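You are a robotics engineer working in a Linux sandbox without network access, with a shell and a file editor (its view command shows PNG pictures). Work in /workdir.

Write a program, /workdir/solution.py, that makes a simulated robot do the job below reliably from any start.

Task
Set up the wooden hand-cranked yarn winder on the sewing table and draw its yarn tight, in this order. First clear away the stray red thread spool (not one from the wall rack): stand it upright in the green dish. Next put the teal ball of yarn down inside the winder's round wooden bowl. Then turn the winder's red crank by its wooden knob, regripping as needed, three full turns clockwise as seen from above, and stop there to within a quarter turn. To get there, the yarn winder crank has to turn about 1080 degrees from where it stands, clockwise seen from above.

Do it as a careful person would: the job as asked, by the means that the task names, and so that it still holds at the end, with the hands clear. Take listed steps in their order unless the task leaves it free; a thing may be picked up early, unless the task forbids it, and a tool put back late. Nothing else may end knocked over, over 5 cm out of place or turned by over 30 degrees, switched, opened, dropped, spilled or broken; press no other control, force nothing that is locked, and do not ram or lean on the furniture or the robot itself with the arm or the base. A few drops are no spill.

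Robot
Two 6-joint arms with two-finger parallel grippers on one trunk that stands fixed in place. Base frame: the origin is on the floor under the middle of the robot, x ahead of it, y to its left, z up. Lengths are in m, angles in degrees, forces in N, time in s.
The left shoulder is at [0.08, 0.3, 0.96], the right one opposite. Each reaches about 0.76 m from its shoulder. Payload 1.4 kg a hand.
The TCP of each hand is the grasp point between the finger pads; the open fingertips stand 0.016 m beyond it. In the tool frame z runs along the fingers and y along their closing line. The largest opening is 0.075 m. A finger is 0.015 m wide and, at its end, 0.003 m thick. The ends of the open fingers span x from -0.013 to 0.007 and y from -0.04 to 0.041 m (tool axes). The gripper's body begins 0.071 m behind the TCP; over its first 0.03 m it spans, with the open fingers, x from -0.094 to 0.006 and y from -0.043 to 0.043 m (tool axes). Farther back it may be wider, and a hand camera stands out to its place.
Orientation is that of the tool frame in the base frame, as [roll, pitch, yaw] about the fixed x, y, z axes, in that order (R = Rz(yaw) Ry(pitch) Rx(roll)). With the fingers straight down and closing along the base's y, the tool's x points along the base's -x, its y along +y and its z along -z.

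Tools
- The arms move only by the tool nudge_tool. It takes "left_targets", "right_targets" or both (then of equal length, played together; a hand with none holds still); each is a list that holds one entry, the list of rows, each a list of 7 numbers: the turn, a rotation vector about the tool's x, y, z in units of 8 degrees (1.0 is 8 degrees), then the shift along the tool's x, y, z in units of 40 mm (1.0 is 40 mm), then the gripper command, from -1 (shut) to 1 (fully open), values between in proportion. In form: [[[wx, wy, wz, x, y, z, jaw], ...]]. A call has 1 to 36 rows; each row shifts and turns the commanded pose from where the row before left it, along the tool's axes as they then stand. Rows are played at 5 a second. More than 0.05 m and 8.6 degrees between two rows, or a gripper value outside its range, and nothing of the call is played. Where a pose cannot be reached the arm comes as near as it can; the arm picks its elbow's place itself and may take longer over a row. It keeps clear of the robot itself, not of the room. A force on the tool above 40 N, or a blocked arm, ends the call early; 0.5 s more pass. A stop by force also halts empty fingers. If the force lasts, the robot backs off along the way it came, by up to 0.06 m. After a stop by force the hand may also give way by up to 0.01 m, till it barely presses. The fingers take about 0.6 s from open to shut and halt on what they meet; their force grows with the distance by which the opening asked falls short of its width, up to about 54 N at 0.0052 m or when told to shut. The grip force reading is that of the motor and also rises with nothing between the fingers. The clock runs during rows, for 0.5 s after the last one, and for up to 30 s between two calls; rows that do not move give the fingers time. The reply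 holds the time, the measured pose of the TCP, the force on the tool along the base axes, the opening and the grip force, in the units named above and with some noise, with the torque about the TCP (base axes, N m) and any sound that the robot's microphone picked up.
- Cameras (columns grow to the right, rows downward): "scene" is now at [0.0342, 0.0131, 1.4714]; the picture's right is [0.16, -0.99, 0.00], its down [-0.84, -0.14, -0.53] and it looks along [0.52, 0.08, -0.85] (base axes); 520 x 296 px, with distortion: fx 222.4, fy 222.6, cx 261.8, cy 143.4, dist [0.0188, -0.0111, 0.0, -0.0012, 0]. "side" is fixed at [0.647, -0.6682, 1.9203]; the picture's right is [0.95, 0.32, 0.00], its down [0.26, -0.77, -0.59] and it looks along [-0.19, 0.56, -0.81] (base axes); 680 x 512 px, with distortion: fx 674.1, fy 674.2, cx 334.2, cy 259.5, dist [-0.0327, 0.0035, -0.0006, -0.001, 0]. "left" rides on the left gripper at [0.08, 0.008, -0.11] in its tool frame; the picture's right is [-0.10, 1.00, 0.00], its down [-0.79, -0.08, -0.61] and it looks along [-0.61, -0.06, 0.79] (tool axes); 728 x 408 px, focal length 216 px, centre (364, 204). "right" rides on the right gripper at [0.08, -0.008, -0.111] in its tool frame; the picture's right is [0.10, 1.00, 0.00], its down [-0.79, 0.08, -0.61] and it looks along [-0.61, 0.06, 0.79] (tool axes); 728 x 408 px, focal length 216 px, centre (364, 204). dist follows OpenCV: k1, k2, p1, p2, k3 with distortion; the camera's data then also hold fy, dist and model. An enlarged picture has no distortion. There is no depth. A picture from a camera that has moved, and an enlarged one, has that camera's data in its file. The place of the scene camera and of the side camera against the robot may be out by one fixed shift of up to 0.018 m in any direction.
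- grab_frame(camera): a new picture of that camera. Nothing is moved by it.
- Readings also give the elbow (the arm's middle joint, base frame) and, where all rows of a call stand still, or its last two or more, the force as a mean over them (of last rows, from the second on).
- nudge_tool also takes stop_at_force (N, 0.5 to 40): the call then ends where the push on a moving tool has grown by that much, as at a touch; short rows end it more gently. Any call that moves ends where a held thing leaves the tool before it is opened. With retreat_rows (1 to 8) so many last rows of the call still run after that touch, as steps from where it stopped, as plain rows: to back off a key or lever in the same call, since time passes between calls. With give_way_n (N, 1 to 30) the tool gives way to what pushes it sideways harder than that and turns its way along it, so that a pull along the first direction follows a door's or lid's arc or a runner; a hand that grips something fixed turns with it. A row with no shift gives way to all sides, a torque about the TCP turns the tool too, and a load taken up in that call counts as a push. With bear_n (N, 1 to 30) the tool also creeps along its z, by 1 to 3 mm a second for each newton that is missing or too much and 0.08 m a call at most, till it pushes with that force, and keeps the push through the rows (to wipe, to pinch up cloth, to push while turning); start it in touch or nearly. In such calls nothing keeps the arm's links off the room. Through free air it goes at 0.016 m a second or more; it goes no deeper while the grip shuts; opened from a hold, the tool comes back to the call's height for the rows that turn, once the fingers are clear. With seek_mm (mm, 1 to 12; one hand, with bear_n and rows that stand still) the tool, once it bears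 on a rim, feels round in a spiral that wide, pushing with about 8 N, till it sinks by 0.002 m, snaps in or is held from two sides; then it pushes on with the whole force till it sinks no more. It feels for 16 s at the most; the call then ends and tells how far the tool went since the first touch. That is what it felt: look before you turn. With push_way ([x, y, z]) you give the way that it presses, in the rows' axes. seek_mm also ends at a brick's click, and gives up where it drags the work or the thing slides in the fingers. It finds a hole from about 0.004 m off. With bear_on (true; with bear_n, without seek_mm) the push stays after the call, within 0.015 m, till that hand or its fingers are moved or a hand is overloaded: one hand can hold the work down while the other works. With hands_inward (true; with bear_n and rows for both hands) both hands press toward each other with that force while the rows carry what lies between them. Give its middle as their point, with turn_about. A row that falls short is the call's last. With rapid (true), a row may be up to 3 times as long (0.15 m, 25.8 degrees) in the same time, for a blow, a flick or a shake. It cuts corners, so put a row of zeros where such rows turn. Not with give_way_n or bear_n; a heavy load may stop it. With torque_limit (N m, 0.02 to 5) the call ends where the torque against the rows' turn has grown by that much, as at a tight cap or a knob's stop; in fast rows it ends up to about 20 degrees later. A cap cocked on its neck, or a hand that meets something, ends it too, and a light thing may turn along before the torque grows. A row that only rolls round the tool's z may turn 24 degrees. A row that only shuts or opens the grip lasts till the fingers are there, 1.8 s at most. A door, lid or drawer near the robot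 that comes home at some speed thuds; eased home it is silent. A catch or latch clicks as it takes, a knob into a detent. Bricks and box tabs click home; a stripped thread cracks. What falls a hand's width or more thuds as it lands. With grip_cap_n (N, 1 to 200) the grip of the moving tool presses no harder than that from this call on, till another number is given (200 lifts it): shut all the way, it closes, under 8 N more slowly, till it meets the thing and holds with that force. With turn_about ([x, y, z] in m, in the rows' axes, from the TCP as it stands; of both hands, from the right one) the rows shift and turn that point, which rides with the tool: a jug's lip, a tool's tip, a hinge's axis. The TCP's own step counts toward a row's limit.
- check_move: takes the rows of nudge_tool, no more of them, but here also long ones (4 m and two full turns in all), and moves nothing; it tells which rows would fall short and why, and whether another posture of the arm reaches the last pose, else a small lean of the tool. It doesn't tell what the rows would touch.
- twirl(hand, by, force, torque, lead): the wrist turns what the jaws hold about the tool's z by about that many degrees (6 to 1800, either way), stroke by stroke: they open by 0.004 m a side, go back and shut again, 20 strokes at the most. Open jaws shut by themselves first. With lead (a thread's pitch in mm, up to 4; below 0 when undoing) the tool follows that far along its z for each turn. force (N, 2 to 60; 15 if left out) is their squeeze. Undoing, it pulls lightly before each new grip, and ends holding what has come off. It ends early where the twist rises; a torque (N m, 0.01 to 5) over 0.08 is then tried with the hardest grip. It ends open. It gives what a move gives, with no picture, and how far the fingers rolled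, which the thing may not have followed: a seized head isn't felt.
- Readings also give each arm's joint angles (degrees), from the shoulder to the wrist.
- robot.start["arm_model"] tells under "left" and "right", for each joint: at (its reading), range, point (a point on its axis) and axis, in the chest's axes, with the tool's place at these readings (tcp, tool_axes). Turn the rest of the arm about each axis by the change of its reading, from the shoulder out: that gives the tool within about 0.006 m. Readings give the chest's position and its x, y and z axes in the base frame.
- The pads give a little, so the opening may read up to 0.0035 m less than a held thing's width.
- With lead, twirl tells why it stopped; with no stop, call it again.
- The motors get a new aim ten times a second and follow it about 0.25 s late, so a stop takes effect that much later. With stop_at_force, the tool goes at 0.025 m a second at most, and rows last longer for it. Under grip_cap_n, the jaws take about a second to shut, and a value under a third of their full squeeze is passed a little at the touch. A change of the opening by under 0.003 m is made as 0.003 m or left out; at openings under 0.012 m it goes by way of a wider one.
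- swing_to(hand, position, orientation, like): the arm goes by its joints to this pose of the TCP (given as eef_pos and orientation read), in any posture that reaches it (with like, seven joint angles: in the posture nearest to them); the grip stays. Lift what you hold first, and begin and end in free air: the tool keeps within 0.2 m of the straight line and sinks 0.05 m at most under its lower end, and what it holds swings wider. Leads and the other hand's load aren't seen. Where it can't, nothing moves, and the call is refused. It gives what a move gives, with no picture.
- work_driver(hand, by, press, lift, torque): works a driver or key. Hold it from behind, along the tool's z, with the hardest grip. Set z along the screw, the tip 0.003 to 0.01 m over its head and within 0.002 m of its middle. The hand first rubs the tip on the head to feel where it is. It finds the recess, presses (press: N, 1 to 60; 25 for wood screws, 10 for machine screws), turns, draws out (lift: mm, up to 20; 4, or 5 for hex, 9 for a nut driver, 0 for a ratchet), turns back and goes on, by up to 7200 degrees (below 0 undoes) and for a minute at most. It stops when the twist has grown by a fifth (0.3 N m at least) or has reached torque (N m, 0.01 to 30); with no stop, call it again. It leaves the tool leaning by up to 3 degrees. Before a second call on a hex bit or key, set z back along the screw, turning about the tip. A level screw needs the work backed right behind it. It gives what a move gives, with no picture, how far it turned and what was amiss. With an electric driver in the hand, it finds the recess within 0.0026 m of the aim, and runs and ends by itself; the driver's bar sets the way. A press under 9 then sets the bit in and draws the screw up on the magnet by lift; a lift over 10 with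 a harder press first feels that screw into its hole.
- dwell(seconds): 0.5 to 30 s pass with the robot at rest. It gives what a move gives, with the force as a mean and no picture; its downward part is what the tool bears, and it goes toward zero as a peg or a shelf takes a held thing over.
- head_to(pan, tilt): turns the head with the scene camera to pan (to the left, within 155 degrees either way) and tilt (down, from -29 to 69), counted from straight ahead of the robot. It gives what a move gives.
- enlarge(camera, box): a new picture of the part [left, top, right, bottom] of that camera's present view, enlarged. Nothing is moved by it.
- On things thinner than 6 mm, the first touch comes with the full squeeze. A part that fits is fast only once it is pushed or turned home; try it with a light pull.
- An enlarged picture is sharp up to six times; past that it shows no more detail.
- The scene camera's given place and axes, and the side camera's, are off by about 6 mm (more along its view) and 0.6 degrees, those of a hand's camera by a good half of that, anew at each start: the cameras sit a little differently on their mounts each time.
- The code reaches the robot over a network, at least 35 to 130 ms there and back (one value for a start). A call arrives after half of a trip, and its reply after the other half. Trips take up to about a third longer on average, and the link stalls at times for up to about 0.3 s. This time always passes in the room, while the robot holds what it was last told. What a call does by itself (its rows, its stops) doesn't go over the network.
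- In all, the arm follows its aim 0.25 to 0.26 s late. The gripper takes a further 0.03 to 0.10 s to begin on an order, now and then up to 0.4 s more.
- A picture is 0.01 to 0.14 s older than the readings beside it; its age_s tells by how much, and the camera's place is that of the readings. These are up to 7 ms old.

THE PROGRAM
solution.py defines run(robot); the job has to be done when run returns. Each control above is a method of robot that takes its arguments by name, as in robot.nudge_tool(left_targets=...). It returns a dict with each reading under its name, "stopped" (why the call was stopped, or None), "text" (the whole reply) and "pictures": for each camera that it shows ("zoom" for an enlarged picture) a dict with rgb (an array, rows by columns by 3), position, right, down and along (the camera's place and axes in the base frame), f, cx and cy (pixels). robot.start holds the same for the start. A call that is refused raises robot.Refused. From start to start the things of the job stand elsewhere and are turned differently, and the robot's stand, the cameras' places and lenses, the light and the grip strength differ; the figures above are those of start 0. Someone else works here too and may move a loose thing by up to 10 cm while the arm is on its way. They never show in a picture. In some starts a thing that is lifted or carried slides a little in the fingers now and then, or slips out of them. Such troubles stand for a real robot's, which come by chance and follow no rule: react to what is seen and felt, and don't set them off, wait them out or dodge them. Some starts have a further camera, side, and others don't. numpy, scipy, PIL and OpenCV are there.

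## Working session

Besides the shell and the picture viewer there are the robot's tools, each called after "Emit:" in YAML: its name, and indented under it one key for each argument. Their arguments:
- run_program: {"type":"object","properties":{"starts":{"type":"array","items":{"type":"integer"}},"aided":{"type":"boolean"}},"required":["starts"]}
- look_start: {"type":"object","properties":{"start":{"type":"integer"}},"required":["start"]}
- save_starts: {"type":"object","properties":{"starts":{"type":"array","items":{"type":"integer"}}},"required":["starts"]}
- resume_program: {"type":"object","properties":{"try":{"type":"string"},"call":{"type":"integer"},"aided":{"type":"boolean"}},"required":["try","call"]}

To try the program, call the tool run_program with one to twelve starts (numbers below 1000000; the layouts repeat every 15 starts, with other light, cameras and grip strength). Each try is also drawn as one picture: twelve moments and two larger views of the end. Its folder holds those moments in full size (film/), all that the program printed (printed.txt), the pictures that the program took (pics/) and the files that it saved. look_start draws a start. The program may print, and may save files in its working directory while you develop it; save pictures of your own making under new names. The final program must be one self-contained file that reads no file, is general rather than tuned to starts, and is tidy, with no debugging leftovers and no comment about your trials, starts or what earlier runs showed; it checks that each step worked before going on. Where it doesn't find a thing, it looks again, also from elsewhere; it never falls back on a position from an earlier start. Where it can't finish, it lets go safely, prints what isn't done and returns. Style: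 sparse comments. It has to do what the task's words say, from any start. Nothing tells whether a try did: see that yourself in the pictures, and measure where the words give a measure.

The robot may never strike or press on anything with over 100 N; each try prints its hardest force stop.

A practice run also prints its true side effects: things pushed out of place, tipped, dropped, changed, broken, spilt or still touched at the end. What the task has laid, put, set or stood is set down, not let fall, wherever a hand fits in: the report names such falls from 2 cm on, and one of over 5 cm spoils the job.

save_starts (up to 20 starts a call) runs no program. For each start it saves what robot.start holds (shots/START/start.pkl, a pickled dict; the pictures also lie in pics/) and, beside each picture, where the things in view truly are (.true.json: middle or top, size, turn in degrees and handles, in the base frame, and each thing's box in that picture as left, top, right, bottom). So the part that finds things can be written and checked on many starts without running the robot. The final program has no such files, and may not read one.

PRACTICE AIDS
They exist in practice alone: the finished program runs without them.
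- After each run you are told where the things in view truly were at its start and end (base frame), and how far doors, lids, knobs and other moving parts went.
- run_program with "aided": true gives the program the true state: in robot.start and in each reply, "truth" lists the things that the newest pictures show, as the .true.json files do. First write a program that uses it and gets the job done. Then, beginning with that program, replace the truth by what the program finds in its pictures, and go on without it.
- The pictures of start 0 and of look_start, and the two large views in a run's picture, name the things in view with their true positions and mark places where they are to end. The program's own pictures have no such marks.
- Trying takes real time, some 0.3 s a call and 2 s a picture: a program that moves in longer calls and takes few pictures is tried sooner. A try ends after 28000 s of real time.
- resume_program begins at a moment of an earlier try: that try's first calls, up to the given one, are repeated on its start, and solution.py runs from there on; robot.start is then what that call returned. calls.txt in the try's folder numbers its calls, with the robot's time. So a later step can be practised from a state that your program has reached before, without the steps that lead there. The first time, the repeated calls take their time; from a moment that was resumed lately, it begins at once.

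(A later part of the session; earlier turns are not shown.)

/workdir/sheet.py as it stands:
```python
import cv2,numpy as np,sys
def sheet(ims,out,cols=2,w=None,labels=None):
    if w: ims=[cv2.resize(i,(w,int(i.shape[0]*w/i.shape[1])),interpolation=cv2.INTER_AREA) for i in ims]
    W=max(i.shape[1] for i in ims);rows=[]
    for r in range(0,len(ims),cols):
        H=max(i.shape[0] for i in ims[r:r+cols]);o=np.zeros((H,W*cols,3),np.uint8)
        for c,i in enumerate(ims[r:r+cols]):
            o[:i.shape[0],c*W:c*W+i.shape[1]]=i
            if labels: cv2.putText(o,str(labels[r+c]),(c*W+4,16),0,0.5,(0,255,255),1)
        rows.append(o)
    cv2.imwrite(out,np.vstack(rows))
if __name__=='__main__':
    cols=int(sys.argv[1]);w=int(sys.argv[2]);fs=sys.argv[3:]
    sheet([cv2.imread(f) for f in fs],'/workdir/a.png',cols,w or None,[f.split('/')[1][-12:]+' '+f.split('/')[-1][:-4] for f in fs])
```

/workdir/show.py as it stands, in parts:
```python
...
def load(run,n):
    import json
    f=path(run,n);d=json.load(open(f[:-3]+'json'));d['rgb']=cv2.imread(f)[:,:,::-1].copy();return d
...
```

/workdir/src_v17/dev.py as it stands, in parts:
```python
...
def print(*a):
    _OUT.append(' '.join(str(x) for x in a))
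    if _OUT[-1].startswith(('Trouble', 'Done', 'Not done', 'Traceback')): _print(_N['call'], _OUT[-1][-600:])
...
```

View /workdir/a.png

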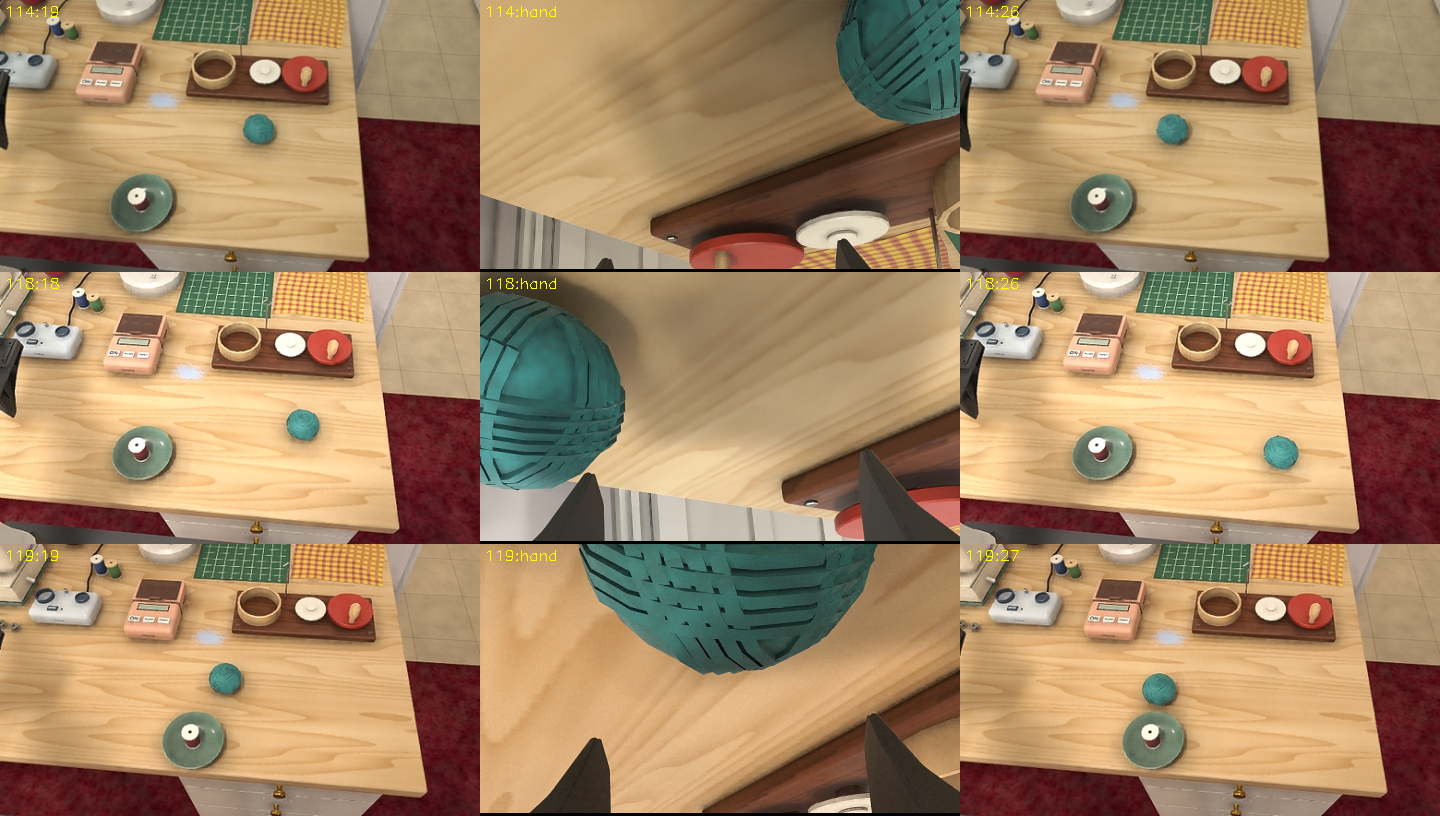

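View /workdir/runs/020_start119/film.png

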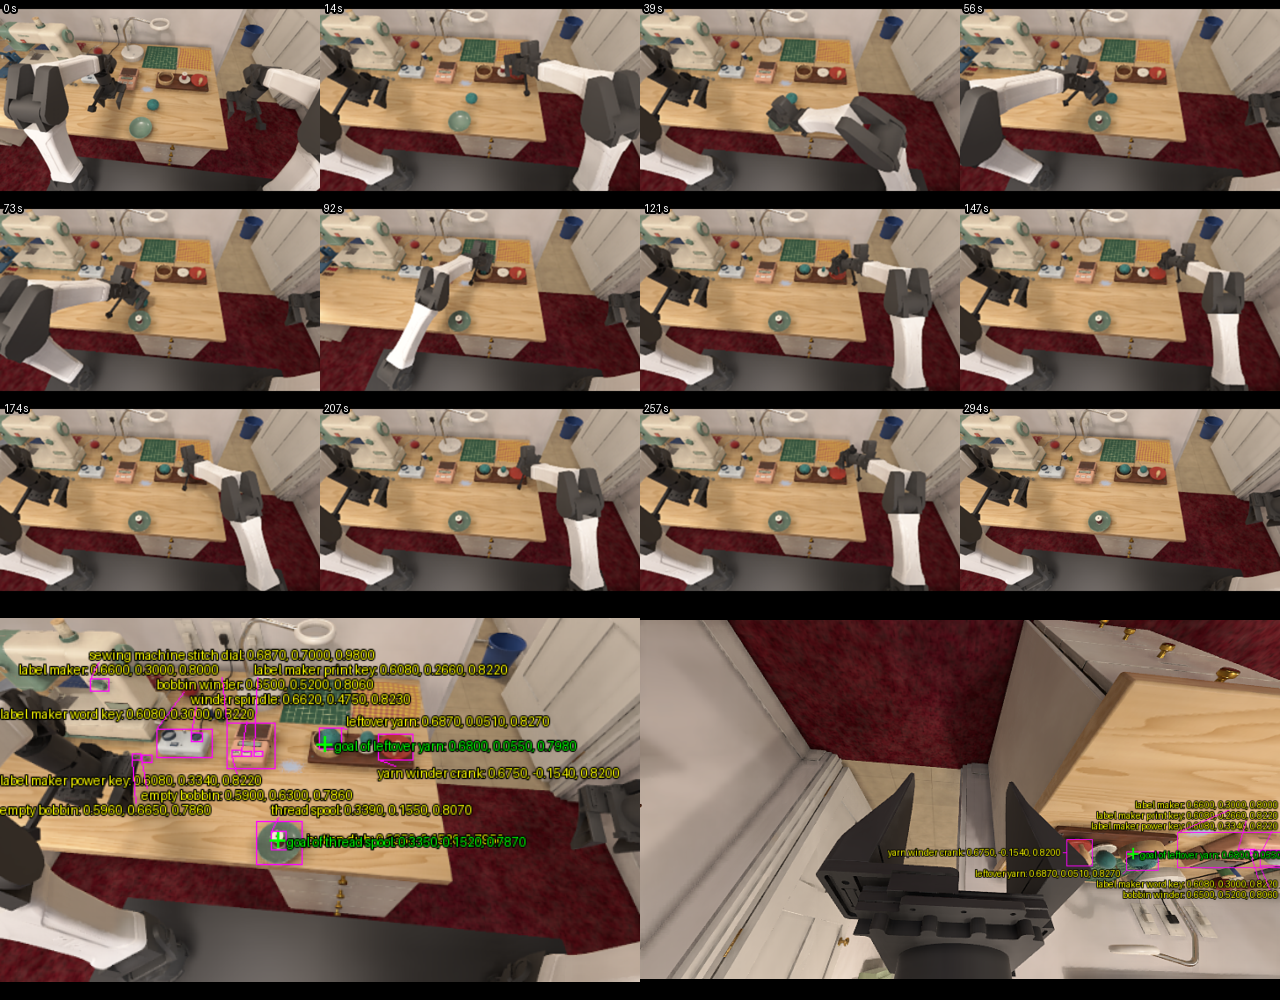

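Emit:
run_program:
  starts: [301,4502,7503,90004,120005,450006,750007,903]

```text
start 301: the program ran to its end; ended at 269 s after 183 calls; force stops 0; side effects: none; picture: runs/021_start301/film.png
truly, at the start (base frame, m): thread spool middle [0.63, -0.01, 0.839], turned 90.0 degrees; button dish middle [0.446, 0.231, 0.795], turned -81.0 degrees; leftover yarn middle [0.365, -0.073, 0.809], turned 18.0 degrees; yarn bowl top [0.63, 0.105, 0.798], turned -90.0 degrees; yarn winder crank middle [0.625, -0.105, 0.82], turned to 90.0 degrees (shut 0.0, open 360.0); label maker print key middle [0.558, 0.316, 0.822], slid to -0.0 (shut 0.0, open 0.002); label maker word key middle [0.558, 0.35, 0.822], slid to -0.0 (shut 0.0, open 0.002); label maker power key middle [0.558, 0.384, 0.822], slid to -0.0 (shut 0.0, open 0.002); label maker middle [0.61, 0.35, 0.8], turned -90.0 degrees; tape cover middle [0.653, 0.35, 0.822], turned to -0.0 degrees (shut 0.0, open 100.0); winder spindle middle [0.612, 0.525, 0.823], turned to 0.0 degrees (shut 0.0, open 360.0); bobbin winder start key middle [0.575, 0.584, 0.822], slid to -0.0 (shut 0.0, open 0.002); bobbin winder middle [0.6, 0.57, 0.806], turned -90.0 degrees; notions drawer middle [0.442, 0.03, 0.633], slid to 0.0 (shut 0.0, open 0.368); yarn winder platter middle [0.63, -0.015, 0.813], turned to 270.0 degrees (shut 0.0, open 360.0); thread spool middle [0.737, 0.492, 0.803], turned -64.0 degrees
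truly, at the end (base frame, m): thread spool middle [0.449, 0.235, 0.807], turned 119.0 degrees; button dish middle [0.445, 0.231, 0.795], turned -80.0 degrees; leftover yarn middle [0.637, 0.103, 0.827], turned 51.0 degrees; yarn bowl top [0.63, 0.105, 0.798], turned -90.0 degrees; yarn winder crank middle [0.625, -0.105, 0.82], turned to 1171.8 degrees (shut 0.0, open 360.0); label maker power key middle [0.558, 0.384, 0.822], slid to -0.0 (shut 0.0, open 0.002); label maker word key middle [0.558, 0.35, 0.822], slid to -0.0 (shut 0.0, open 0.002); bobbin winder start key middle [0.575, 0.584, 0.822], slid to -0.0 (shut 0.0, open 0.002); label maker print key middle [0.558, 0.316, 0.822], slid to -0.0 (shut 0.0, open 0.002); winder spindle middle [0.612, 0.525, 0.823], turned to 0.0 degrees (shut 0.0, open 360.0); bobbin winder middle [0.6, 0.57, 0.806], turned -90.0 degrees; empty bobbin middle [0.54, 0.68, 0.786], turned 90.0 degrees; label maker middle [0.61, 0.35, 0.8], turned -90.0 degrees; empty bobbin middle [0.546, 0.715, 0.786], turned 90.0 degrees; tape cover middle [0.653, 0.35, 0.822], turned to -0.0 degrees (shut 0.0, open 100.0); empty bobbin middle [0.552, 0.75, 0.786], turned 90.0 degrees
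truly, parts that move: yarn winder crank turns from 0 (shut) to 360 (open) degrees: 90 at the start, 89.9 to 1171.8 on the way, 1171.8 at the end; label maker print key slides from 0 (shut) to 2 (open) mm: -0 at the start, -0 to -0 on the way, -0 at the end; label maker word key slides from 0 (shut) to 2 (open) mm: -0 at the start, -0 to -0 on the way, -0 at the end; label maker power key slides from 0 (shut) to 2 (open) mm: -0 at the start, -0 to -0 on the way, -0 at the end; tape cover turns from 0 (shut) to 100 (open) degrees: -0 at the start, -0 to -0 on the way, -0 at the end; winder spindle turns from 0 (shut) to 360 (open) degrees: 0 at the start, 0 to 0 on the way, 0 at the end; bobbin winder start key slides from 0 (shut) to 2 (open) mm: -0 at the start, -0 to -0 on the way, -0 at the end; notions drawer slides from 0 (shut) to 368 (open) mm: 0 at the start, 0 to 0 on the way, 0 at the end
Done.

start 4502: the program ran to its end; ended at 286 s after 196 calls; force stops 0; side effects: none; picture: runs/021_start4502/film.png
truly, at the start (base frame, m): thread spool middle [0.63, 0.04, 0.839], turned 90.0 degrees; button dish middle [0.452, 0.233, 0.795], turned -163.0 degrees; leftover yarn middle [0.464, 0.018, 0.809], turned 128.0 degrees; yarn bowl top [0.63, 0.155, 0.798], turned -90.0 degrees; yarn winder crank middle [0.625, -0.055, 0.82], turned to 90.0 degrees (shut 0.0, open 360.0); label maker print key middle [0.558, 0.366, 0.822], slid to -0.0 (shut 0.0, open 0.002); label maker word key middle [0.558, 0.4, 0.822], slid to -0.0 (shut 0.0, open 0.002); label maker power key middle [0.558, 0.434, 0.822], slid to -0.0 (shut 0.0, open 0.002); label maker middle [0.61, 0.4, 0.8], turned -90.0 degrees; tape cover middle [0.653, 0.4,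 0.822], turned to -0.0 degrees (shut 0.0, open 100.0); notions drawer middle [0.442, 0.08, 0.633], slid to 0.0 (shut 0.0, open 0.368); winder spindle middle [0.612, 0.575, 0.823], turned to 0.0 degrees (shut 0.0, open 360.0); yarn winder platter middle [0.63, 0.035, 0.813], turned to 270.0 degrees (shut 0.0, open 360.0); bobbin winder start key middle [0.575, 0.634, 0.822], slid to -0.0 (shut 0.0, open 0.002); bobbin winder middle [0.6, 0.62, 0.806], turned -90.0 degrees; thread spool middle [0.737, 0.542, 0.803], turned -64.0 degrees
truly, at the end (base frame, m): thread spool middle [0.451, 0.238, 0.807], turned 102.0 degrees; button dish middle [0.447, 0.232, 0.795], turned -157.0 degrees; leftover yarn middle [0.626, 0.157, 0.827], turned 150.0 degrees; yarn bowl top [0.63, 0.155, 0.798], turned -90.0 degrees; yarn winder crank middle [0.625, -0.054, 0.82], turned to 1175.8 degrees (shut 0.0, open 360.0); label maker power key middle [0.558, 0.434, 0.822], slid to -0.0 (shut 0.0, open 0.002); label maker word key middle [0.558, 0.4, 0.822], slid to -0.0 (shut 0.0, open 0.002); label maker print key middle [0.558, 0.366, 0.822], slid to -0.0 (shut 0.0, open 0.002); bobbin winder start key middle [0.575, 0.634, 0.822], slid to -0.0 (shut 0.0, open 0.002); winder spindle middle [0.612, 0.575, 0.823], turned to 0.0 degrees (shut 0.0, open 360.0); label maker middle [0.61, 0.4, 0.8], turned -90.0 degrees; bobbin winder middle [0.6, 0.62, 0.806], turned -90.0 degrees; empty bobbin middle [0.54, 0.73, 0.786], turned 90.0 degrees; tape cover middle [0.653, 0.4, 0.822], turned to -0.0 degrees (shut 0.0, open 100.0); empty bobbin middle [0.546, 0.765, 0.786], turned 90.0 degrees; empty bobbin middle [0.552, 0.8, 0.786], turned 90.0 degrees
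truly, parts that move: yarn winder crank turns from 0 (shut) to 360 (open) degrees: 90 at the start, 89.9 to 1175.8 on the way, 1175.8 at the end; label maker print key slides from 0 (shut) to 2 (open) mm: -0 at the start, -0 to -0 on the way, -0 at the end; label maker word key slides from 0 (shut) to 2 (open) mm: -0 at the start, -0 to -0 on the way, -0 at the end; label maker power key slides from 0 (shut) to 2 (open) mm: -0 at the start, -0 to -0 on the way, -0 at the end; tape cover turns from 0 (shut) to 100 (open) degrees: -0 at the start, -0 to -0 on the way, -0 at the end; notions drawer slides from 0 (shut) to 368 (open) mm: 0 at the start, 0 to 0 on the way, 0 at the end; winder spindle turns from 0 (shut) to 360 (open) degrees: 0 at the start, 0 to 0 on the way, 0 at the end; yarn winder platter turns from 0 (shut) to 360 (open) degrees: 270 at the start, 269.6 to 3527.5 on the way, 3527.5 at the end
Done.

start 7503: the program ran to its end; ended at 268 s after 182 calls; force stops 0; side effects: none; picture: runs/021_start7503/film.png
truly, at the start (base frame, m): thread spool middle [0.63, -0.01, 0.839], turned 90.0 degrees; button dish middle [0.312, 0.161, 0.795], turned -5.0 degrees; leftover yarn middle [0.473, 0.006, 0.809], turned -37.0 degrees; yarn bowl top [0.63, 0.105, 0.798], turned -90.0 degrees; yarn winder crank middle [0.625, -0.105, 0.82], turned to 90.0 degrees (shut 0.0, open 360.0); label maker print key middle [0.558, 0.316, 0.822], slid to -0.0 (shut 0.0, open 0.002); label maker word key middle [0.558, 0.35, 0.822], slid to -0.0 (shut 0.0, open 0.002); label maker power key middle [0.558, 0.384, 0.822], slid to -0.0 (shut 0.0, open 0.002); label maker middle [0.61, 0.35, 0.8], turned -90.0 degrees; tape cover middle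 [0.653, 0.35, 0.822], turned to -0.0 degrees (shut 0.0, open 100.0); winder spindle middle [0.612, 0.525, 0.823], turned to 0.0 degrees (shut 0.0, open 360.0); bobbin winder start key middle [0.575, 0.584, 0.822], slid to -0.0 (shut 0.0, open 0.002); bobbin winder middle [0.6, 0.57, 0.806], turned -90.0 degrees; notions drawer middle [0.442, 0.03, 0.633], slid to 0.0 (shut 0.0, open 0.368); yarn winder platter middle [0.63, -0.015, 0.813], turned to 270.0 degrees (shut 0.0, open 360.0); thread spool middle [0.737, 0.492, 0.803], turned -64.0 degrees
truly, at the end (base frame, m): thread spool middle [0.312, 0.163, 0.807], turned 131.0 degrees; button dish middle [0.312, 0.161, 0.795], turned -5.0 degrees; leftover yarn middle [0.636, 0.102, 0.827], turned -40.0 degrees; yarn bowl top [0.63, 0.105, 0.798], turned -90.0 degrees; yarn winder crank middle [0.625, -0.105, 0.82], turned to 1172.8 degrees (shut 0.0, open 360.0); label maker power key middle [0.558, 0.384, 0.822], slid to -0.0 (shut 0.0, open 0.002); label maker word key middle [0.558, 0.35, 0.822], slid to -0.0 (shut 0.0, open 0.002); bobbin winder start key middle [0.575, 0.584, 0.822], slid to -0.0 (shut 0.0, open 0.002); label maker print key middle [0.558, 0.316, 0.822], slid to -0.0 (shut 0.0, open 0.002); winder spindle middle [0.612, 0.525, 0.823], turned to 0.0 degrees (shut 0.0, open 360.0); bobbin winder middle [0.6, 0.57, 0.806], turned -90.0 degrees; empty bobbin middle [0.54, 0.68, 0.786], turned 90.0 degrees; label maker middle [0.61, 0.35, 0.8], turned -90.0 degrees; empty bobbin middle [0.546, 0.715, 0.786], turned 90.0 degrees; tape cover middle [0.653, 0.35, 0.822], turned to -0.0 degrees (shut 0.0, open 100.0); empty bobbin middle [0.552, 0.75, 0.786], turned 90.0 degrees
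truly, parts that move: yarn winder crank turns from 0 (shut) to 360 (open) degrees: 90 at the start, 90 to 1172.8 on the way, 1172.8 at the end; label maker print key slides from 0 (shut) to 2 (open) mm: -0 at the start, -0 to -0 on the way, -0 at the end; label maker word key slides from 0 (shut) to 2 (open) mm: -0 at the start, -0 to -0 on the way, -0 at the end; label maker power key slides from 0 (shut) to 2 (open) mm: -0 at the start, -0 to -0 on the way, -0 at the end; tape cover turns from 0 (shut) to 100 (open) degrees: -0 at the start, -0 to -0 on the way, -0 at the end; winder spindle turns from 0 (shut) to 360 (open) degrees: 0 at the start, 0 to 0 on the way, 0 at the end; bobbin winder start key slides from 0 (shut) to 2 (open) mm: -0 at the start, -0 to -0 on the way, -0 at the end; notions drawer slides from 0 (shut) to 368 (open) mm: 0 at the start, 0 to 0 on the way, 0 at the end
Done.

start 90004: the program ran to its end; ended at 268 s after 172 calls; force stops 0; side effects: none; picture: runs/021_start90004/film.png
truly, at the start (base frame, m): thread spool middle [0.63, -0.01, 0.839], turned 90.0 degrees; button dish middle [0.288, 0.231, 0.795], turned 13.0 degrees; leftover yarn middle [0.41, 0.085, 0.809], turned -82.0 degrees; yarn bowl top [0.63, 0.105, 0.798], turned -90.0 degrees; yarn winder crank middle [0.625, -0.105, 0.82], turned to 90.0 degrees (shut 0.0, open 360.0); label maker print key middle [0.558, 0.316, 0.822], slid to -0.0 (shut 0.0, open 0.002); label maker word key middle [0.558, 0.35, 0.822], slid to -0.0 (shut 0.0, open 0.002); label maker power key middle [0.558, 0.384, 0.822], slid to -0.0 (shut 0.0, open 0.002); label maker middle [0.61, 0.35, 0.8], turned -90.0 degrees; tape cover middle [0.653, 0.35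, 0.822], turned to -0.0 degrees (shut 0.0, open 100.0); winder spindle middle [0.612, 0.525, 0.823], turned to 0.0 degrees (shut 0.0, open 360.0); bobbin winder start key middle [0.575, 0.584, 0.822], slid to -0.0 (shut 0.0, open 0.002); bobbin winder middle [0.6, 0.57, 0.806], turned -90.0 degrees; notions drawer middle [0.442, 0.03, 0.633], slid to 0.0 (shut 0.0, open 0.368); yarn winder platter middle [0.63, -0.015, 0.813], turned to 270.0 degrees (shut 0.0, open 360.0); thread spool middle [0.737, 0.492, 0.803], turned -64.0 degrees
truly, at the end (base frame, m): thread spool middle [0.288, 0.232, 0.807], turned 135.0 degrees; button dish middle [0.288, 0.231, 0.795], turned 12.0 degrees; leftover yarn middle [0.632, 0.105, 0.827], turned -85.0 degrees; yarn bowl top [0.63, 0.105, 0.798], turned -90.0 degrees; yarn winder crank middle [0.625, -0.105, 0.82], turned to 1170.5 degrees (shut 0.0, open 360.0); label maker power key middle [0.558, 0.384, 0.822], slid to -0.0 (shut 0.0, open 0.002); label maker word key middle [0.558, 0.35, 0.822], slid to -0.0 (shut 0.0, open 0.002); bobbin winder start key middle [0.575, 0.584, 0.822], slid to -0.0 (shut 0.0, open 0.002); label maker print key middle [0.558, 0.316, 0.822], slid to -0.0 (shut 0.0, open 0.002); winder spindle middle [0.612, 0.525, 0.823], turned to 0.0 degrees (shut 0.0, open 360.0); bobbin winder middle [0.6, 0.57, 0.806], turned -90.0 degrees; empty bobbin middle [0.54, 0.68, 0.786], turned 90.0 degrees; label maker middle [0.61, 0.35, 0.8], turned -90.0 degrees; empty bobbin middle [0.546, 0.715, 0.786], turned 90.0 degrees; tape cover middle [0.653, 0.35, 0.822], turned to -0.0 degrees (shut 0.0, open 100.0); empty bobbin middle [0.552, 0.75, 0.786], turned 90.0 degrees
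truly, parts that move: yarn winder crank turns from 0 (shut) to 360 (open) degrees: 90 at the start, 90 to 1170.5 on the way, 1170.5 at the end; label maker print key slides from 0 (shut) to 2 (open) mm: -0 at the start, -0 to -0 on the way, -0 at the end; label maker word key slides from 0 (shut) to 2 (open) mm: -0 at the start, -0 to -0 on the way, -0 at the end; label maker power key slides from 0 (shut) to 2 (open) mm: -0 at the start, -0 to -0 on the way, -0 at the end; tape cover turns from 0 (shut) to 100 (open) degrees: -0 at the start, -0 to -0 on the way, -0 at the end; winder spindle turns from 0 (shut) to 360 (open) degrees: 0 at the start, 0 to 0 on the way, 0 at the end; bobbin winder start key slides from 0 (shut) to 2 (open) mm: -0 at the start, -0 to -0 on the way, -0 at the end; notions drawer slides from 0 (shut) to 368 (open) mm: 0 at the start, 0 to 0 on the way, 0 at the end
Done.

start 120005: the program ran to its end; ended at 275 s after 196 calls; force stops 0; side effects: none; picture: runs/021_start120005/film.png
truly, at the start (base frame, m): thread spool middle [0.63, -0.06, 0.839], turned 90.0 degrees; button dish middle [0.379, 0.124, 0.795], turned -5.0 degrees; leftover yarn middle [0.375, -0.105, 0.809], turned 25.0 degrees; yarn bowl top [0.63, 0.055, 0.798], turned -90.0 degrees; yarn winder crank middle [0.625, -0.155, 0.82], turned to 90.0 degrees (shut 0.0, open 360.0); label maker word key middle [0.558, 0.3, 0.822], slid to -0.0 (shut 0.0, open 0.002); label maker power key middle [0.558, 0.334, 0.822], slid to -0.0 (shut 0.0, open 0.002); label maker print key middle [0.558, 0.266, 0.822], slid to -0.0 (shut 0.0, open 0.002); label maker middle [0.61, 0.3, 0.8], turned -90.0 degrees; tape cover middle [0.653, 0.3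, 0.822], turned to -0.0 degrees (shut 0.0, open 100.0); winder spindle middle [0.612, 0.475, 0.823], turned to 0.0 degrees (shut 0.0, open 360.0); bobbin winder start key middle [0.575, 0.534, 0.822], slid to -0.0 (shut 0.0, open 0.002); bobbin winder middle [0.6, 0.52, 0.806], turned -90.0 degrees; yarn winder platter middle [0.63, -0.065, 0.813], turned to 270.0 degrees (shut 0.0, open 360.0); empty bobbin middle [0.54, 0.63, 0.786], turned 90.0 degrees; thread spool middle [0.737, 0.442, 0.803], turned -64.0 degrees
truly, at the end (base frame, m): thread spool middle [0.381, 0.126, 0.807], turned 122.0 degrees; button dish middle [0.379, 0.124, 0.795], turned -5.0 degrees; leftover yarn middle [0.636, 0.052, 0.827], turned 52.0 degrees; yarn bowl top [0.63, 0.055, 0.798], turned -90.0 degrees; yarn winder crank middle [0.625, -0.155, 0.82], turned to 1175.0 degrees (shut 0.0, open 360.0); bobbin winder start key middle [0.575, 0.534, 0.822], slid to -0.0 (shut 0.0, open 0.002); label maker power key middle [0.558, 0.334, 0.822], slid to -0.0 (shut 0.0, open 0.002); empty bobbin middle [0.54, 0.63, 0.786], turned 90.0 degrees; winder spindle middle [0.612, 0.475, 0.823], turned to 0.0 degrees (shut 0.0, open 360.0); label maker word key middle [0.558, 0.3, 0.822], slid to -0.0 (shut 0.0, open 0.002); bobbin winder middle [0.6, 0.52, 0.806], turned -90.0 degrees; empty bobbin middle [0.546, 0.665, 0.786], turned 90.0 degrees; label maker print key middle [0.558, 0.266, 0.822], slid to -0.0 (shut 0.0, open 0.002); empty bobbin middle [0.552, 0.7, 0.786], turned 90.0 degrees; label maker middle [0.61, 0.3, 0.8], turned -90.0 degrees; sewing machine stitch dial middle [0.637, 0.7, 0.98], turned to 0.0 degrees (shut 0.0, open 160.0)
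truly, parts that move: yarn winder crank turns from 0 (shut) to 360 (open) degrees: 90 at the start, 90 to 1175 on the way, 1175 at the end; label maker word key slides from 0 (shut) to 2 (open) mm: -0 at the start, -0 to -0 on the way, -0 at the end; label maker power key slides from 0 (shut) to 2 (open) mm: -0 at the start, -0 to -0 on the way, -0 at the end; label maker print key slides from 0 (shut) to 2 (open) mm: -0 at the start, -0 to -0 on the way, -0 at the end; tape cover turns from 0 (shut) to 100 (open) degrees: -0 at the start, -0 to -0 on the way, -0 at the end; winder spindle turns from 0 (shut) to 360 (open) degrees: 0 at the start, 0 to 0 on the way, 0 at the end; bobbin winder start key slides from 0 (shut) to 2 (open) mm: -0 at the start, -0 to -0 on the way, -0 at the end; yarn winder platter turns from 0 (shut) to 360 (open) degrees: 270 at the start, 270 to 3525 on the way, 3525 at the end
Done.

start 450006: the program ran to its end; ended at 270 s after 183 calls; force stops 0; side effects: none; picture: runs/021_start450006/film.png
truly, at the start (base frame, m): thread spool middle [0.63, 0.04, 0.839], turned 90.0 degrees; button dish middle [0.453, 0.235, 0.795], turned -71.0 degrees; leftover yarn middle [0.425, 0.065, 0.809], turned 99.0 degrees; yarn bowl top [0.63, 0.155, 0.798], turned -90.0 degrees; yarn winder crank middle [0.625, -0.055, 0.82], turned to 90.0 degrees (shut 0.0, open 360.0); label maker print key middle [0.558, 0.366, 0.822], slid to -0.0 (shut 0.0, open 0.002); label maker word key middle [0.558, 0.4, 0.822], slid to -0.0 (shut 0.0, open 0.002); label maker power key middle [0.558, 0.434, 0.822], slid to -0.0 (shut 0.0, open 0.002); label maker middle [0.61, 0.4, 0.8], turned -90.0 degrees; tape cover middle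 [0.653, 0.4, 0.822], turned to -0.0 degrees (shut 0.0, open 100.0); notions drawer middle [0.442, 0.08, 0.633], slid to 0.0 (shut 0.0, open 0.368); winder spindle middle [0.612, 0.575, 0.823], turned to 0.0 degrees (shut 0.0, open 360.0); yarn winder platter middle [0.63, 0.035, 0.813], turned to 270.0 degrees (shut 0.0, open 360.0); bobbin winder start key middle [0.575, 0.634, 0.822], slid to -0.0 (shut 0.0, open 0.002); bobbin winder middle [0.6, 0.62, 0.806], turned -90.0 degrees; thread spool middle [0.737, 0.542, 0.803], turned -64.0 degrees
truly, at the end (base frame, m): thread spool middle [0.458, 0.232, 0.807], turned 69.0 degrees; button dish middle [0.453, 0.235, 0.795], turned -71.0 degrees; leftover yarn middle [0.626, 0.153, 0.827], turned 113.0 degrees; yarn bowl top [0.63, 0.155, 0.798], turned -90.0 degrees; yarn winder crank middle [0.625, -0.055, 0.82], turned to 1171.0 degrees (shut 0.0, open 360.0); label maker power key middle [0.558, 0.434, 0.822], slid to -0.0 (shut 0.0, open 0.002); label maker word key middle [0.558, 0.4, 0.822], slid to -0.0 (shut 0.0, open 0.002); label maker print key middle [0.558, 0.366, 0.822], slid to -0.0 (shut 0.0, open 0.002); bobbin winder start key middle [0.575, 0.634, 0.822], slid to -0.0 (shut 0.0, open 0.002); winder spindle middle [0.612, 0.575, 0.823], turned to 0.0 degrees (shut 0.0, open 360.0); label maker middle [0.61, 0.4, 0.8], turned -90.0 degrees; bobbin winder middle [0.6, 0.62, 0.806], turned -90.0 degrees; tape cover middle [0.653, 0.4, 0.822], turned to -0.0 degrees (shut 0.0, open 100.0); empty bobbin middle [0.54, 0.73, 0.786], turned 90.0 degrees; empty bobbin middle [0.546, 0.765, 0.786], turned 90.0 degrees; empty bobbin middle [0.552, 0.8, 0.786], turned 90.0 degrees
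truly, parts that move: yarn winder crank turns from 0 (shut) to 360 (open) degrees: 90 at the start, 89.1 to 1171 on the way, 1171 at the end; label maker print key slides from 0 (shut) to 2 (open) mm: -0 at the start, -0 to -0 on the way, -0 at the end; label maker word key slides from 0 (shut) to 2 (open) mm: -0 at the start, -0 to -0 on the way, -0 at the end; label maker power key slides from 0 (shut) to 2 (open) mm: -0 at the start, -0 to -0 on the way, -0 at the end; tape cover turns from 0 (shut) to 100 (open) degrees: -0 at the start, -0 to -0 on the way, -0 at the end; notions drawer slides from 0 (shut) to 368 (open) mm: 0 at the start, 0 to 0 on the way, 0 at the end; winder spindle turns from 0 (shut) to 360 (open) degrees: 0 at the start, 0 to 0 on the way, 0 at the end; yarn winder platter turns from 0 (shut) to 360 (open) degrees: 270 at the start, 267.2 to 3512.9 on the way, 3512.9 at the end
Done.

start 750007: the program ran to its end; ended at 276 s after 182 calls; force stops 0; side effects: none; picture: runs/021_start750007/film.png
truly, at the start (base frame, m): thread spool middle [0.63, -0.01, 0.839], turned 90.0 degrees; button dish middle [0.451, 0.187, 0.795], turned -125.0 degrees; leftover yarn middle [0.459, -0.065, 0.809], turned -141.0 degrees; yarn bowl top [0.63, 0.105, 0.798], turned -90.0 degrees; yarn winder crank middle [0.625, -0.105, 0.82], turned to 90.0 degrees (shut 0.0, open 360.0); label maker print key middle [0.558, 0.316, 0.822], slid to -0.0 (shut 0.0, open 0.002); label maker word key middle [0.558, 0.35, 0.822], slid to -0.0 (shut 0.0, open 0.002); label maker power key middle [0.558, 0.384, 0.822], slid to -0.0 (shut 0.0, open 0.002); label maker middle [0.61, 0.35, 0.8], turned -90.0 degrees; tape cover middle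 [0.653, 0.35, 0.822], turned to -0.0 degrees (shut 0.0, open 100.0); winder spindle middle [0.612, 0.525, 0.823], turned to 0.0 degrees (shut 0.0, open 360.0); bobbin winder start key middle [0.575, 0.584, 0.822], slid to -0.0 (shut 0.0, open 0.002); bobbin winder middle [0.6, 0.57, 0.806], turned -90.0 degrees; notions drawer middle [0.442, 0.03, 0.633], slid to 0.0 (shut 0.0, open 0.368); yarn winder platter middle [0.63, -0.015, 0.813], turned to 270.0 degrees (shut 0.0, open 360.0); thread spool middle [0.737, 0.492, 0.803], turned -64.0 degrees
truly, at the end (base frame, m): thread spool middle [0.452, 0.187, 0.807], turned 97.0 degrees; button dish middle [0.451, 0.187, 0.795], turned -125.0 degrees; leftover yarn middle [0.629, 0.105, 0.827], turned -118.0 degrees; yarn bowl top [0.63, 0.105, 0.798], turned -90.0 degrees; yarn winder crank middle [0.625, -0.105, 0.82], turned to 1170.9 degrees (shut 0.0, open 360.0); label maker power key middle [0.558, 0.384, 0.822], slid to -0.0 (shut 0.0, open 0.002); label maker word key middle [0.558, 0.35, 0.822], slid to -0.0 (shut 0.0, open 0.002); bobbin winder start key middle [0.575, 0.584, 0.822], slid to -0.0 (shut 0.0, open 0.002); label maker print key middle [0.558, 0.316, 0.822], slid to -0.0 (shut 0.0, open 0.002); winder spindle middle [0.612, 0.525, 0.823], turned to 0.0 degrees (shut 0.0, open 360.0); bobbin winder middle [0.6, 0.57, 0.806], turned -90.0 degrees; empty bobbin middle [0.54, 0.68, 0.786], turned 90.0 degrees; label maker middle [0.61, 0.35, 0.8], turned -90.0 degrees; empty bobbin middle [0.546, 0.715, 0.786], turned 90.0 degrees; tape cover middle [0.653, 0.35, 0.822], turned to -0.0 degrees (shut 0.0, open 100.0); empty bobbin middle [0.552, 0.75, 0.786], turned 90.0 degrees
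truly, parts that move: yarn winder crank turns from 0 (shut) to 360 (open) degrees: 90 at the start, 89.9 to 1170.9 on the way, 1170.9 at the end; label maker print key slides from 0 (shut) to 2 (open) mm: -0 at the start, -0 to -0 on the way, -0 at the end; label maker word key slides from 0 (shut) to 2 (open) mm: -0 at the start, -0 to -0 on the way, -0 at the end; label maker power key slides from 0 (shut) to 2 (open) mm: -0 at the start, -0 to -0 on the way, -0 at the end; tape cover turns from 0 (shut) to 100 (open) degrees: -0 at the start, -0 to -0 on the way, -0 at the end; winder spindle turns from 0 (shut) to 360 (open) degrees: 0 at the start, 0 to 0 on the way, 0 at the end; bobbin winder start key slides from 0 (shut) to 2 (open) mm: -0 at the start, -0 to -0 on the way, -0 at the end; notions drawer slides from 0 (shut) to 368 (open) mm: 0 at the start, 0 to 0 on the way, 0 at the end
Done.

start 903: the program ran to its end; ended at 299 s after 198 calls; force stops 0; side effects: none; picture: runs/021_start903/film.png
truly, at the start (base frame, m): thread spool middle [0.63, -0.01, 0.839], turned 90.0 degrees; button dish middle [0.312, 0.161, 0.795], turned -5.0 degrees; leftover yarn middle [0.473, 0.006, 0.809], turned -37.0 degrees; yarn bowl top [0.63, 0.105, 0.798], turned -90.0 degrees; yarn winder crank middle [0.625, -0.105, 0.82], turned to 90.0 degrees (shut 0.0, open 360.0); label maker print key middle [0.558, 0.316, 0.822], slid to -0.0 (shut 0.0, open 0.002); label maker word key middle [0.558, 0.35, 0.822], slid to -0.0 (shut 0.0, open 0.002); label maker power key middle [0.558, 0.384, 0.822], slid to -0.0 (shut 0.0, open 0.002); label maker middle [0.61, 0.35, 0.8], turned -90.0 degrees; tape cover middle [0.653, 0.35,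 0.822], turned to -0.0 degrees (shut 0.0, open 100.0); winder spindle middle [0.612, 0.525, 0.823], turned to 0.0 degrees (shut 0.0, open 360.0); bobbin winder start key middle [0.575, 0.584, 0.822], slid to -0.0 (shut 0.0, open 0.002); bobbin winder middle [0.6, 0.57, 0.806], turned -90.0 degrees; notions drawer middle [0.442, 0.03, 0.633], slid to 0.0 (shut 0.0, open 0.368); yarn winder platter middle [0.63, -0.015, 0.813], turned to 270.0 degrees (shut 0.0, open 360.0); thread spool middle [0.737, 0.492, 0.803], turned -64.0 degrees
truly, at the end (base frame, m): thread spool middle [0.315, 0.162, 0.807], turned 105.0 degrees; button dish middle [0.312, 0.161, 0.795], turned -5.0 degrees; leftover yarn middle [0.635, 0.103, 0.827], turned 1.0 degrees; yarn bowl top [0.63, 0.105, 0.798], turned -90.0 degrees; yarn winder crank middle [0.625, -0.105, 0.82], turned to 1166.0 degrees (shut 0.0, open 360.0); label maker power key middle [0.558, 0.384, 0.822], slid to -0.0 (shut 0.0, open 0.002); label maker word key middle [0.558, 0.35, 0.822], slid to -0.0 (shut 0.0, open 0.002); bobbin winder start key middle [0.575, 0.584, 0.822], slid to -0.0 (shut 0.0, open 0.002); label maker print key middle [0.558, 0.316, 0.822], slid to -0.0 (shut 0.0, open 0.002); winder spindle middle [0.612, 0.525, 0.823], turned to 0.0 degrees (shut 0.0, open 360.0); bobbin winder middle [0.6, 0.57, 0.806], turned -90.0 degrees; empty bobbin middle [0.54, 0.68, 0.786], turned 90.0 degrees; label maker middle [0.61, 0.35, 0.8], turned -90.0 degrees; empty bobbin middle [0.546, 0.715, 0.786], turned 90.0 degrees; tape cover middle [0.653, 0.35, 0.822], turned to -0.0 degrees (shut 0.0, open 100.0); empty bobbin middle [0.552, 0.75, 0.786], turned 90.0 degrees
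truly, parts that move: yarn winder crank turns from 0 (shut) to 360 (open) degrees: 90 at the start, 90 to 1166 on the way, 1166 at the end; label maker print key slides from 0 (shut) to 2 (open) mm: -0 at the start, -0 to -0 on the way, -0 at the end; label maker word key slides from 0 (shut) to 2 (open) mm: -0 at the start, -0 to -0 on the way, -0 at the end; label maker power key slides from 0 (shut) to 2 (open) mm: -0 at the start, -0 to -0 on the way, -0 at the end; tape cover turns from 0 (shut) to 100 (open) degrees: -0 at the start, -0 to -0 on the way, -0 at the end; winder spindle turns from 0 (shut) to 360 (open) degrees: 0 at the start, 0 to 0 on the way, 0 at the end; bobbin winder start key slides from 0 (shut) to 2 (open) mm: -0 at the start, -0 to -0 on the way, -0 at the end; notions drawer slides from 0 (shut) to 368 (open) mm: 0 at the start, 0 to 0 on the way, 0 at the end
Trouble: the ball is not where it was
Done.
```

```bash
cd /workdir && cmp solution.py runs/021_start903/solution.py && echo same-build && grep -nE 'open\(|pickle|truth|json|import os' solution.py; python3 - <<'E'
import glob,json,cv2
from sheet import sheet
def pics(r): return sorted((f for f in glob.glob(f'{r}/pics/*.png') if '/000_' not in f),key=lambda f:int(f.split('/')[-1].split('_')[0]))
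def overviews(fs): 
    D=[json.load(open(f[:-3]+'json')) for f in fs]
    return [k for k,(f,d) in enumerate(zip(fs,D)) if d['position'][2]>1.3 and d['f']<700 and 'zoom' in f]
ims=[];labs=[]
for r in sorted(glob.glob('runs/02[01]_*')):
    fs=pics(r);im=cv2.imread(fs[overviews(fs)[-1]]);h,w=im.shape[:2]
    ims.append(im[int(.08*h):int(.92*h),int(.12*w):int(.88*w)]);labs.append(r.split('start')[1])
sheet(ims,'a.png',4,420,labs)
ims=[];labs=[]
fs=pics('runs/021_start4502');o=overviews(fs);print(o)
for k in [o[0],*range(o[1]-5,o[1]+1),o[2]]: ims.append(cv2.imread(fs[k]));labs.append(f'4502:{k}')
fs=pics('runs/021_start903');o=overviews(fs);print(o)
for k in o[1:3]: ims.append(cv2.imread(fs[k]));labs.append(f'903:{k}')
sheet(ims,'b.png',4,420,labs)
E
```

```text
same-build
[1, 19, 35, 56]
[1, 19, 27, 43, 64]
```

View /workdir/a.png

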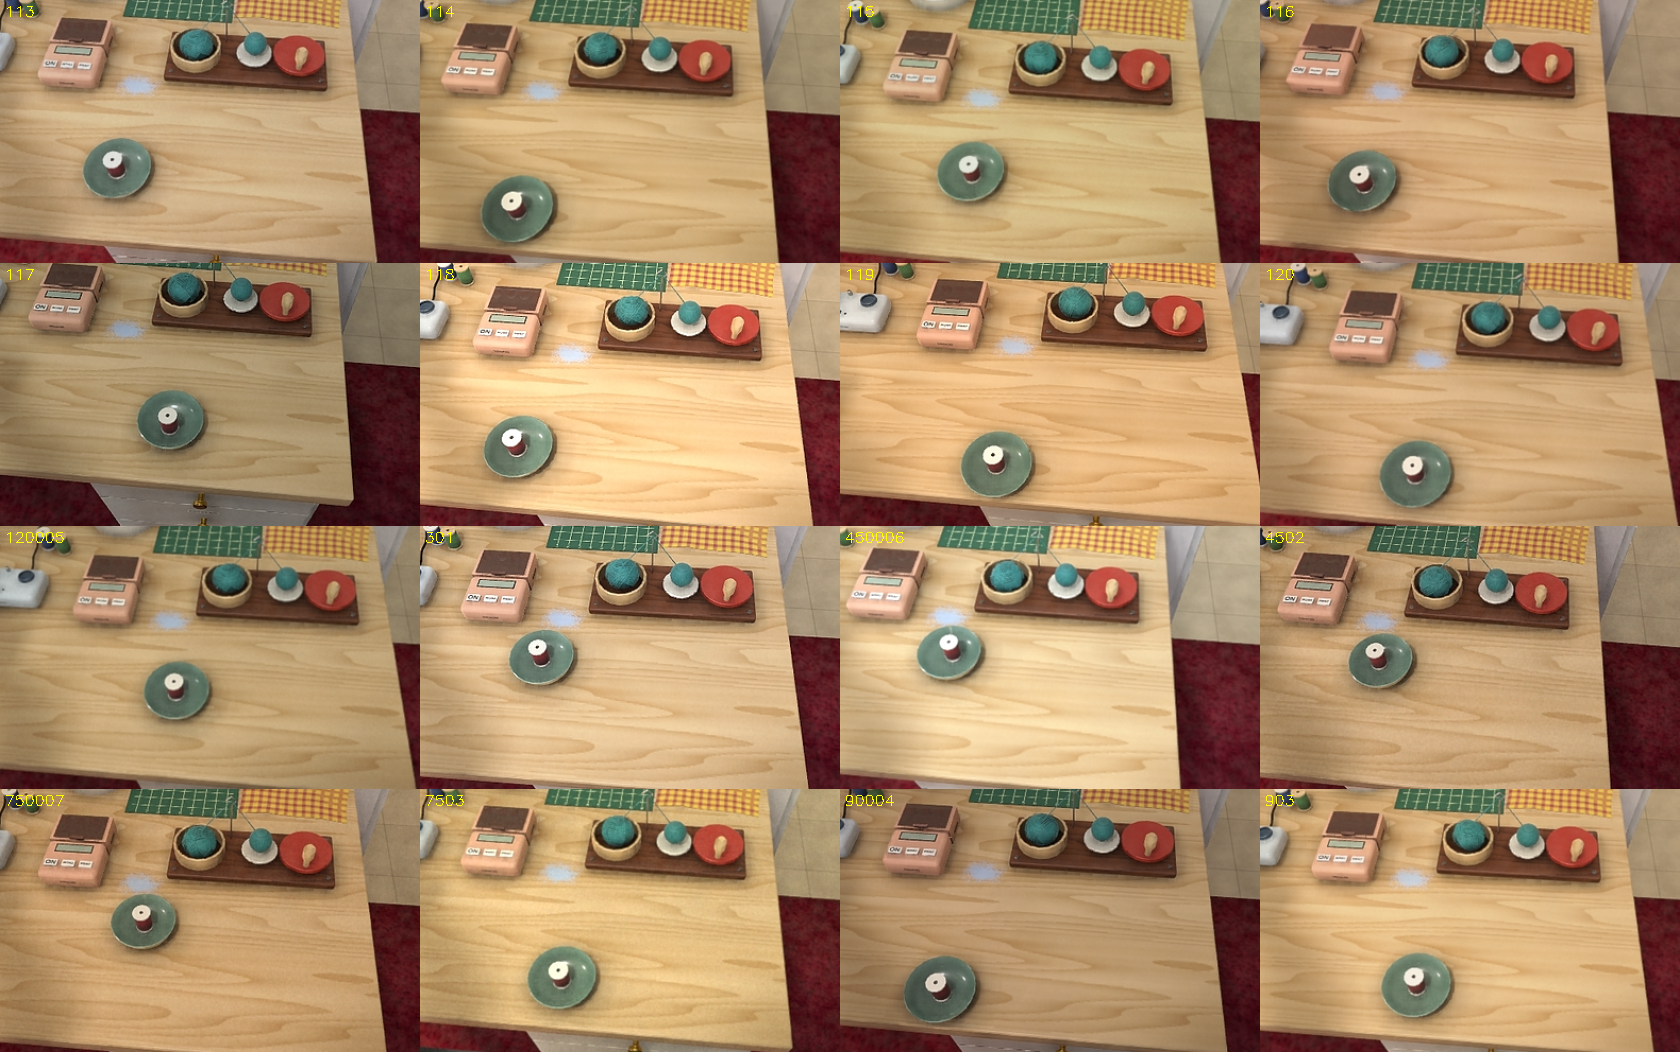

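View /workdir/b.png

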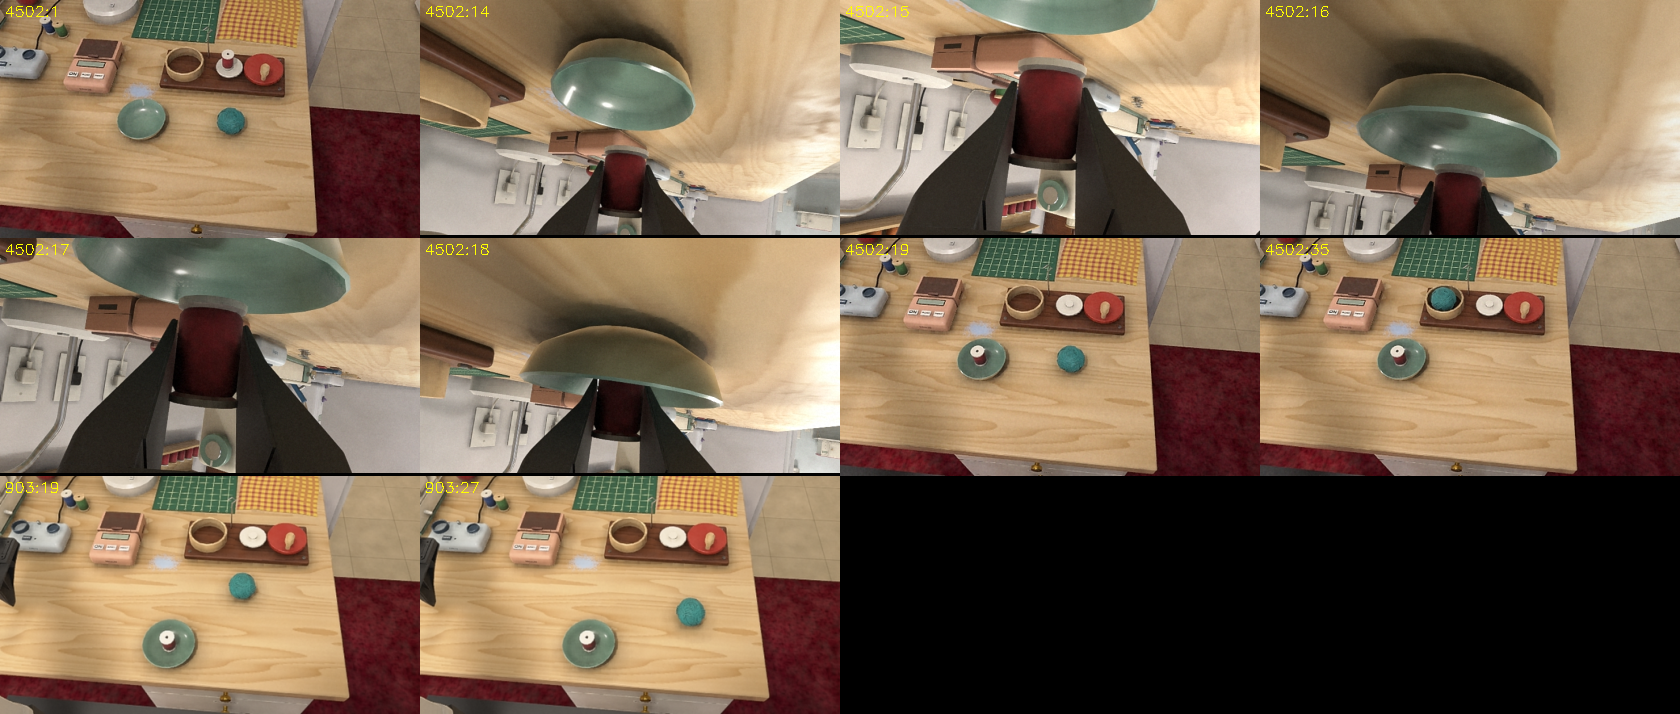

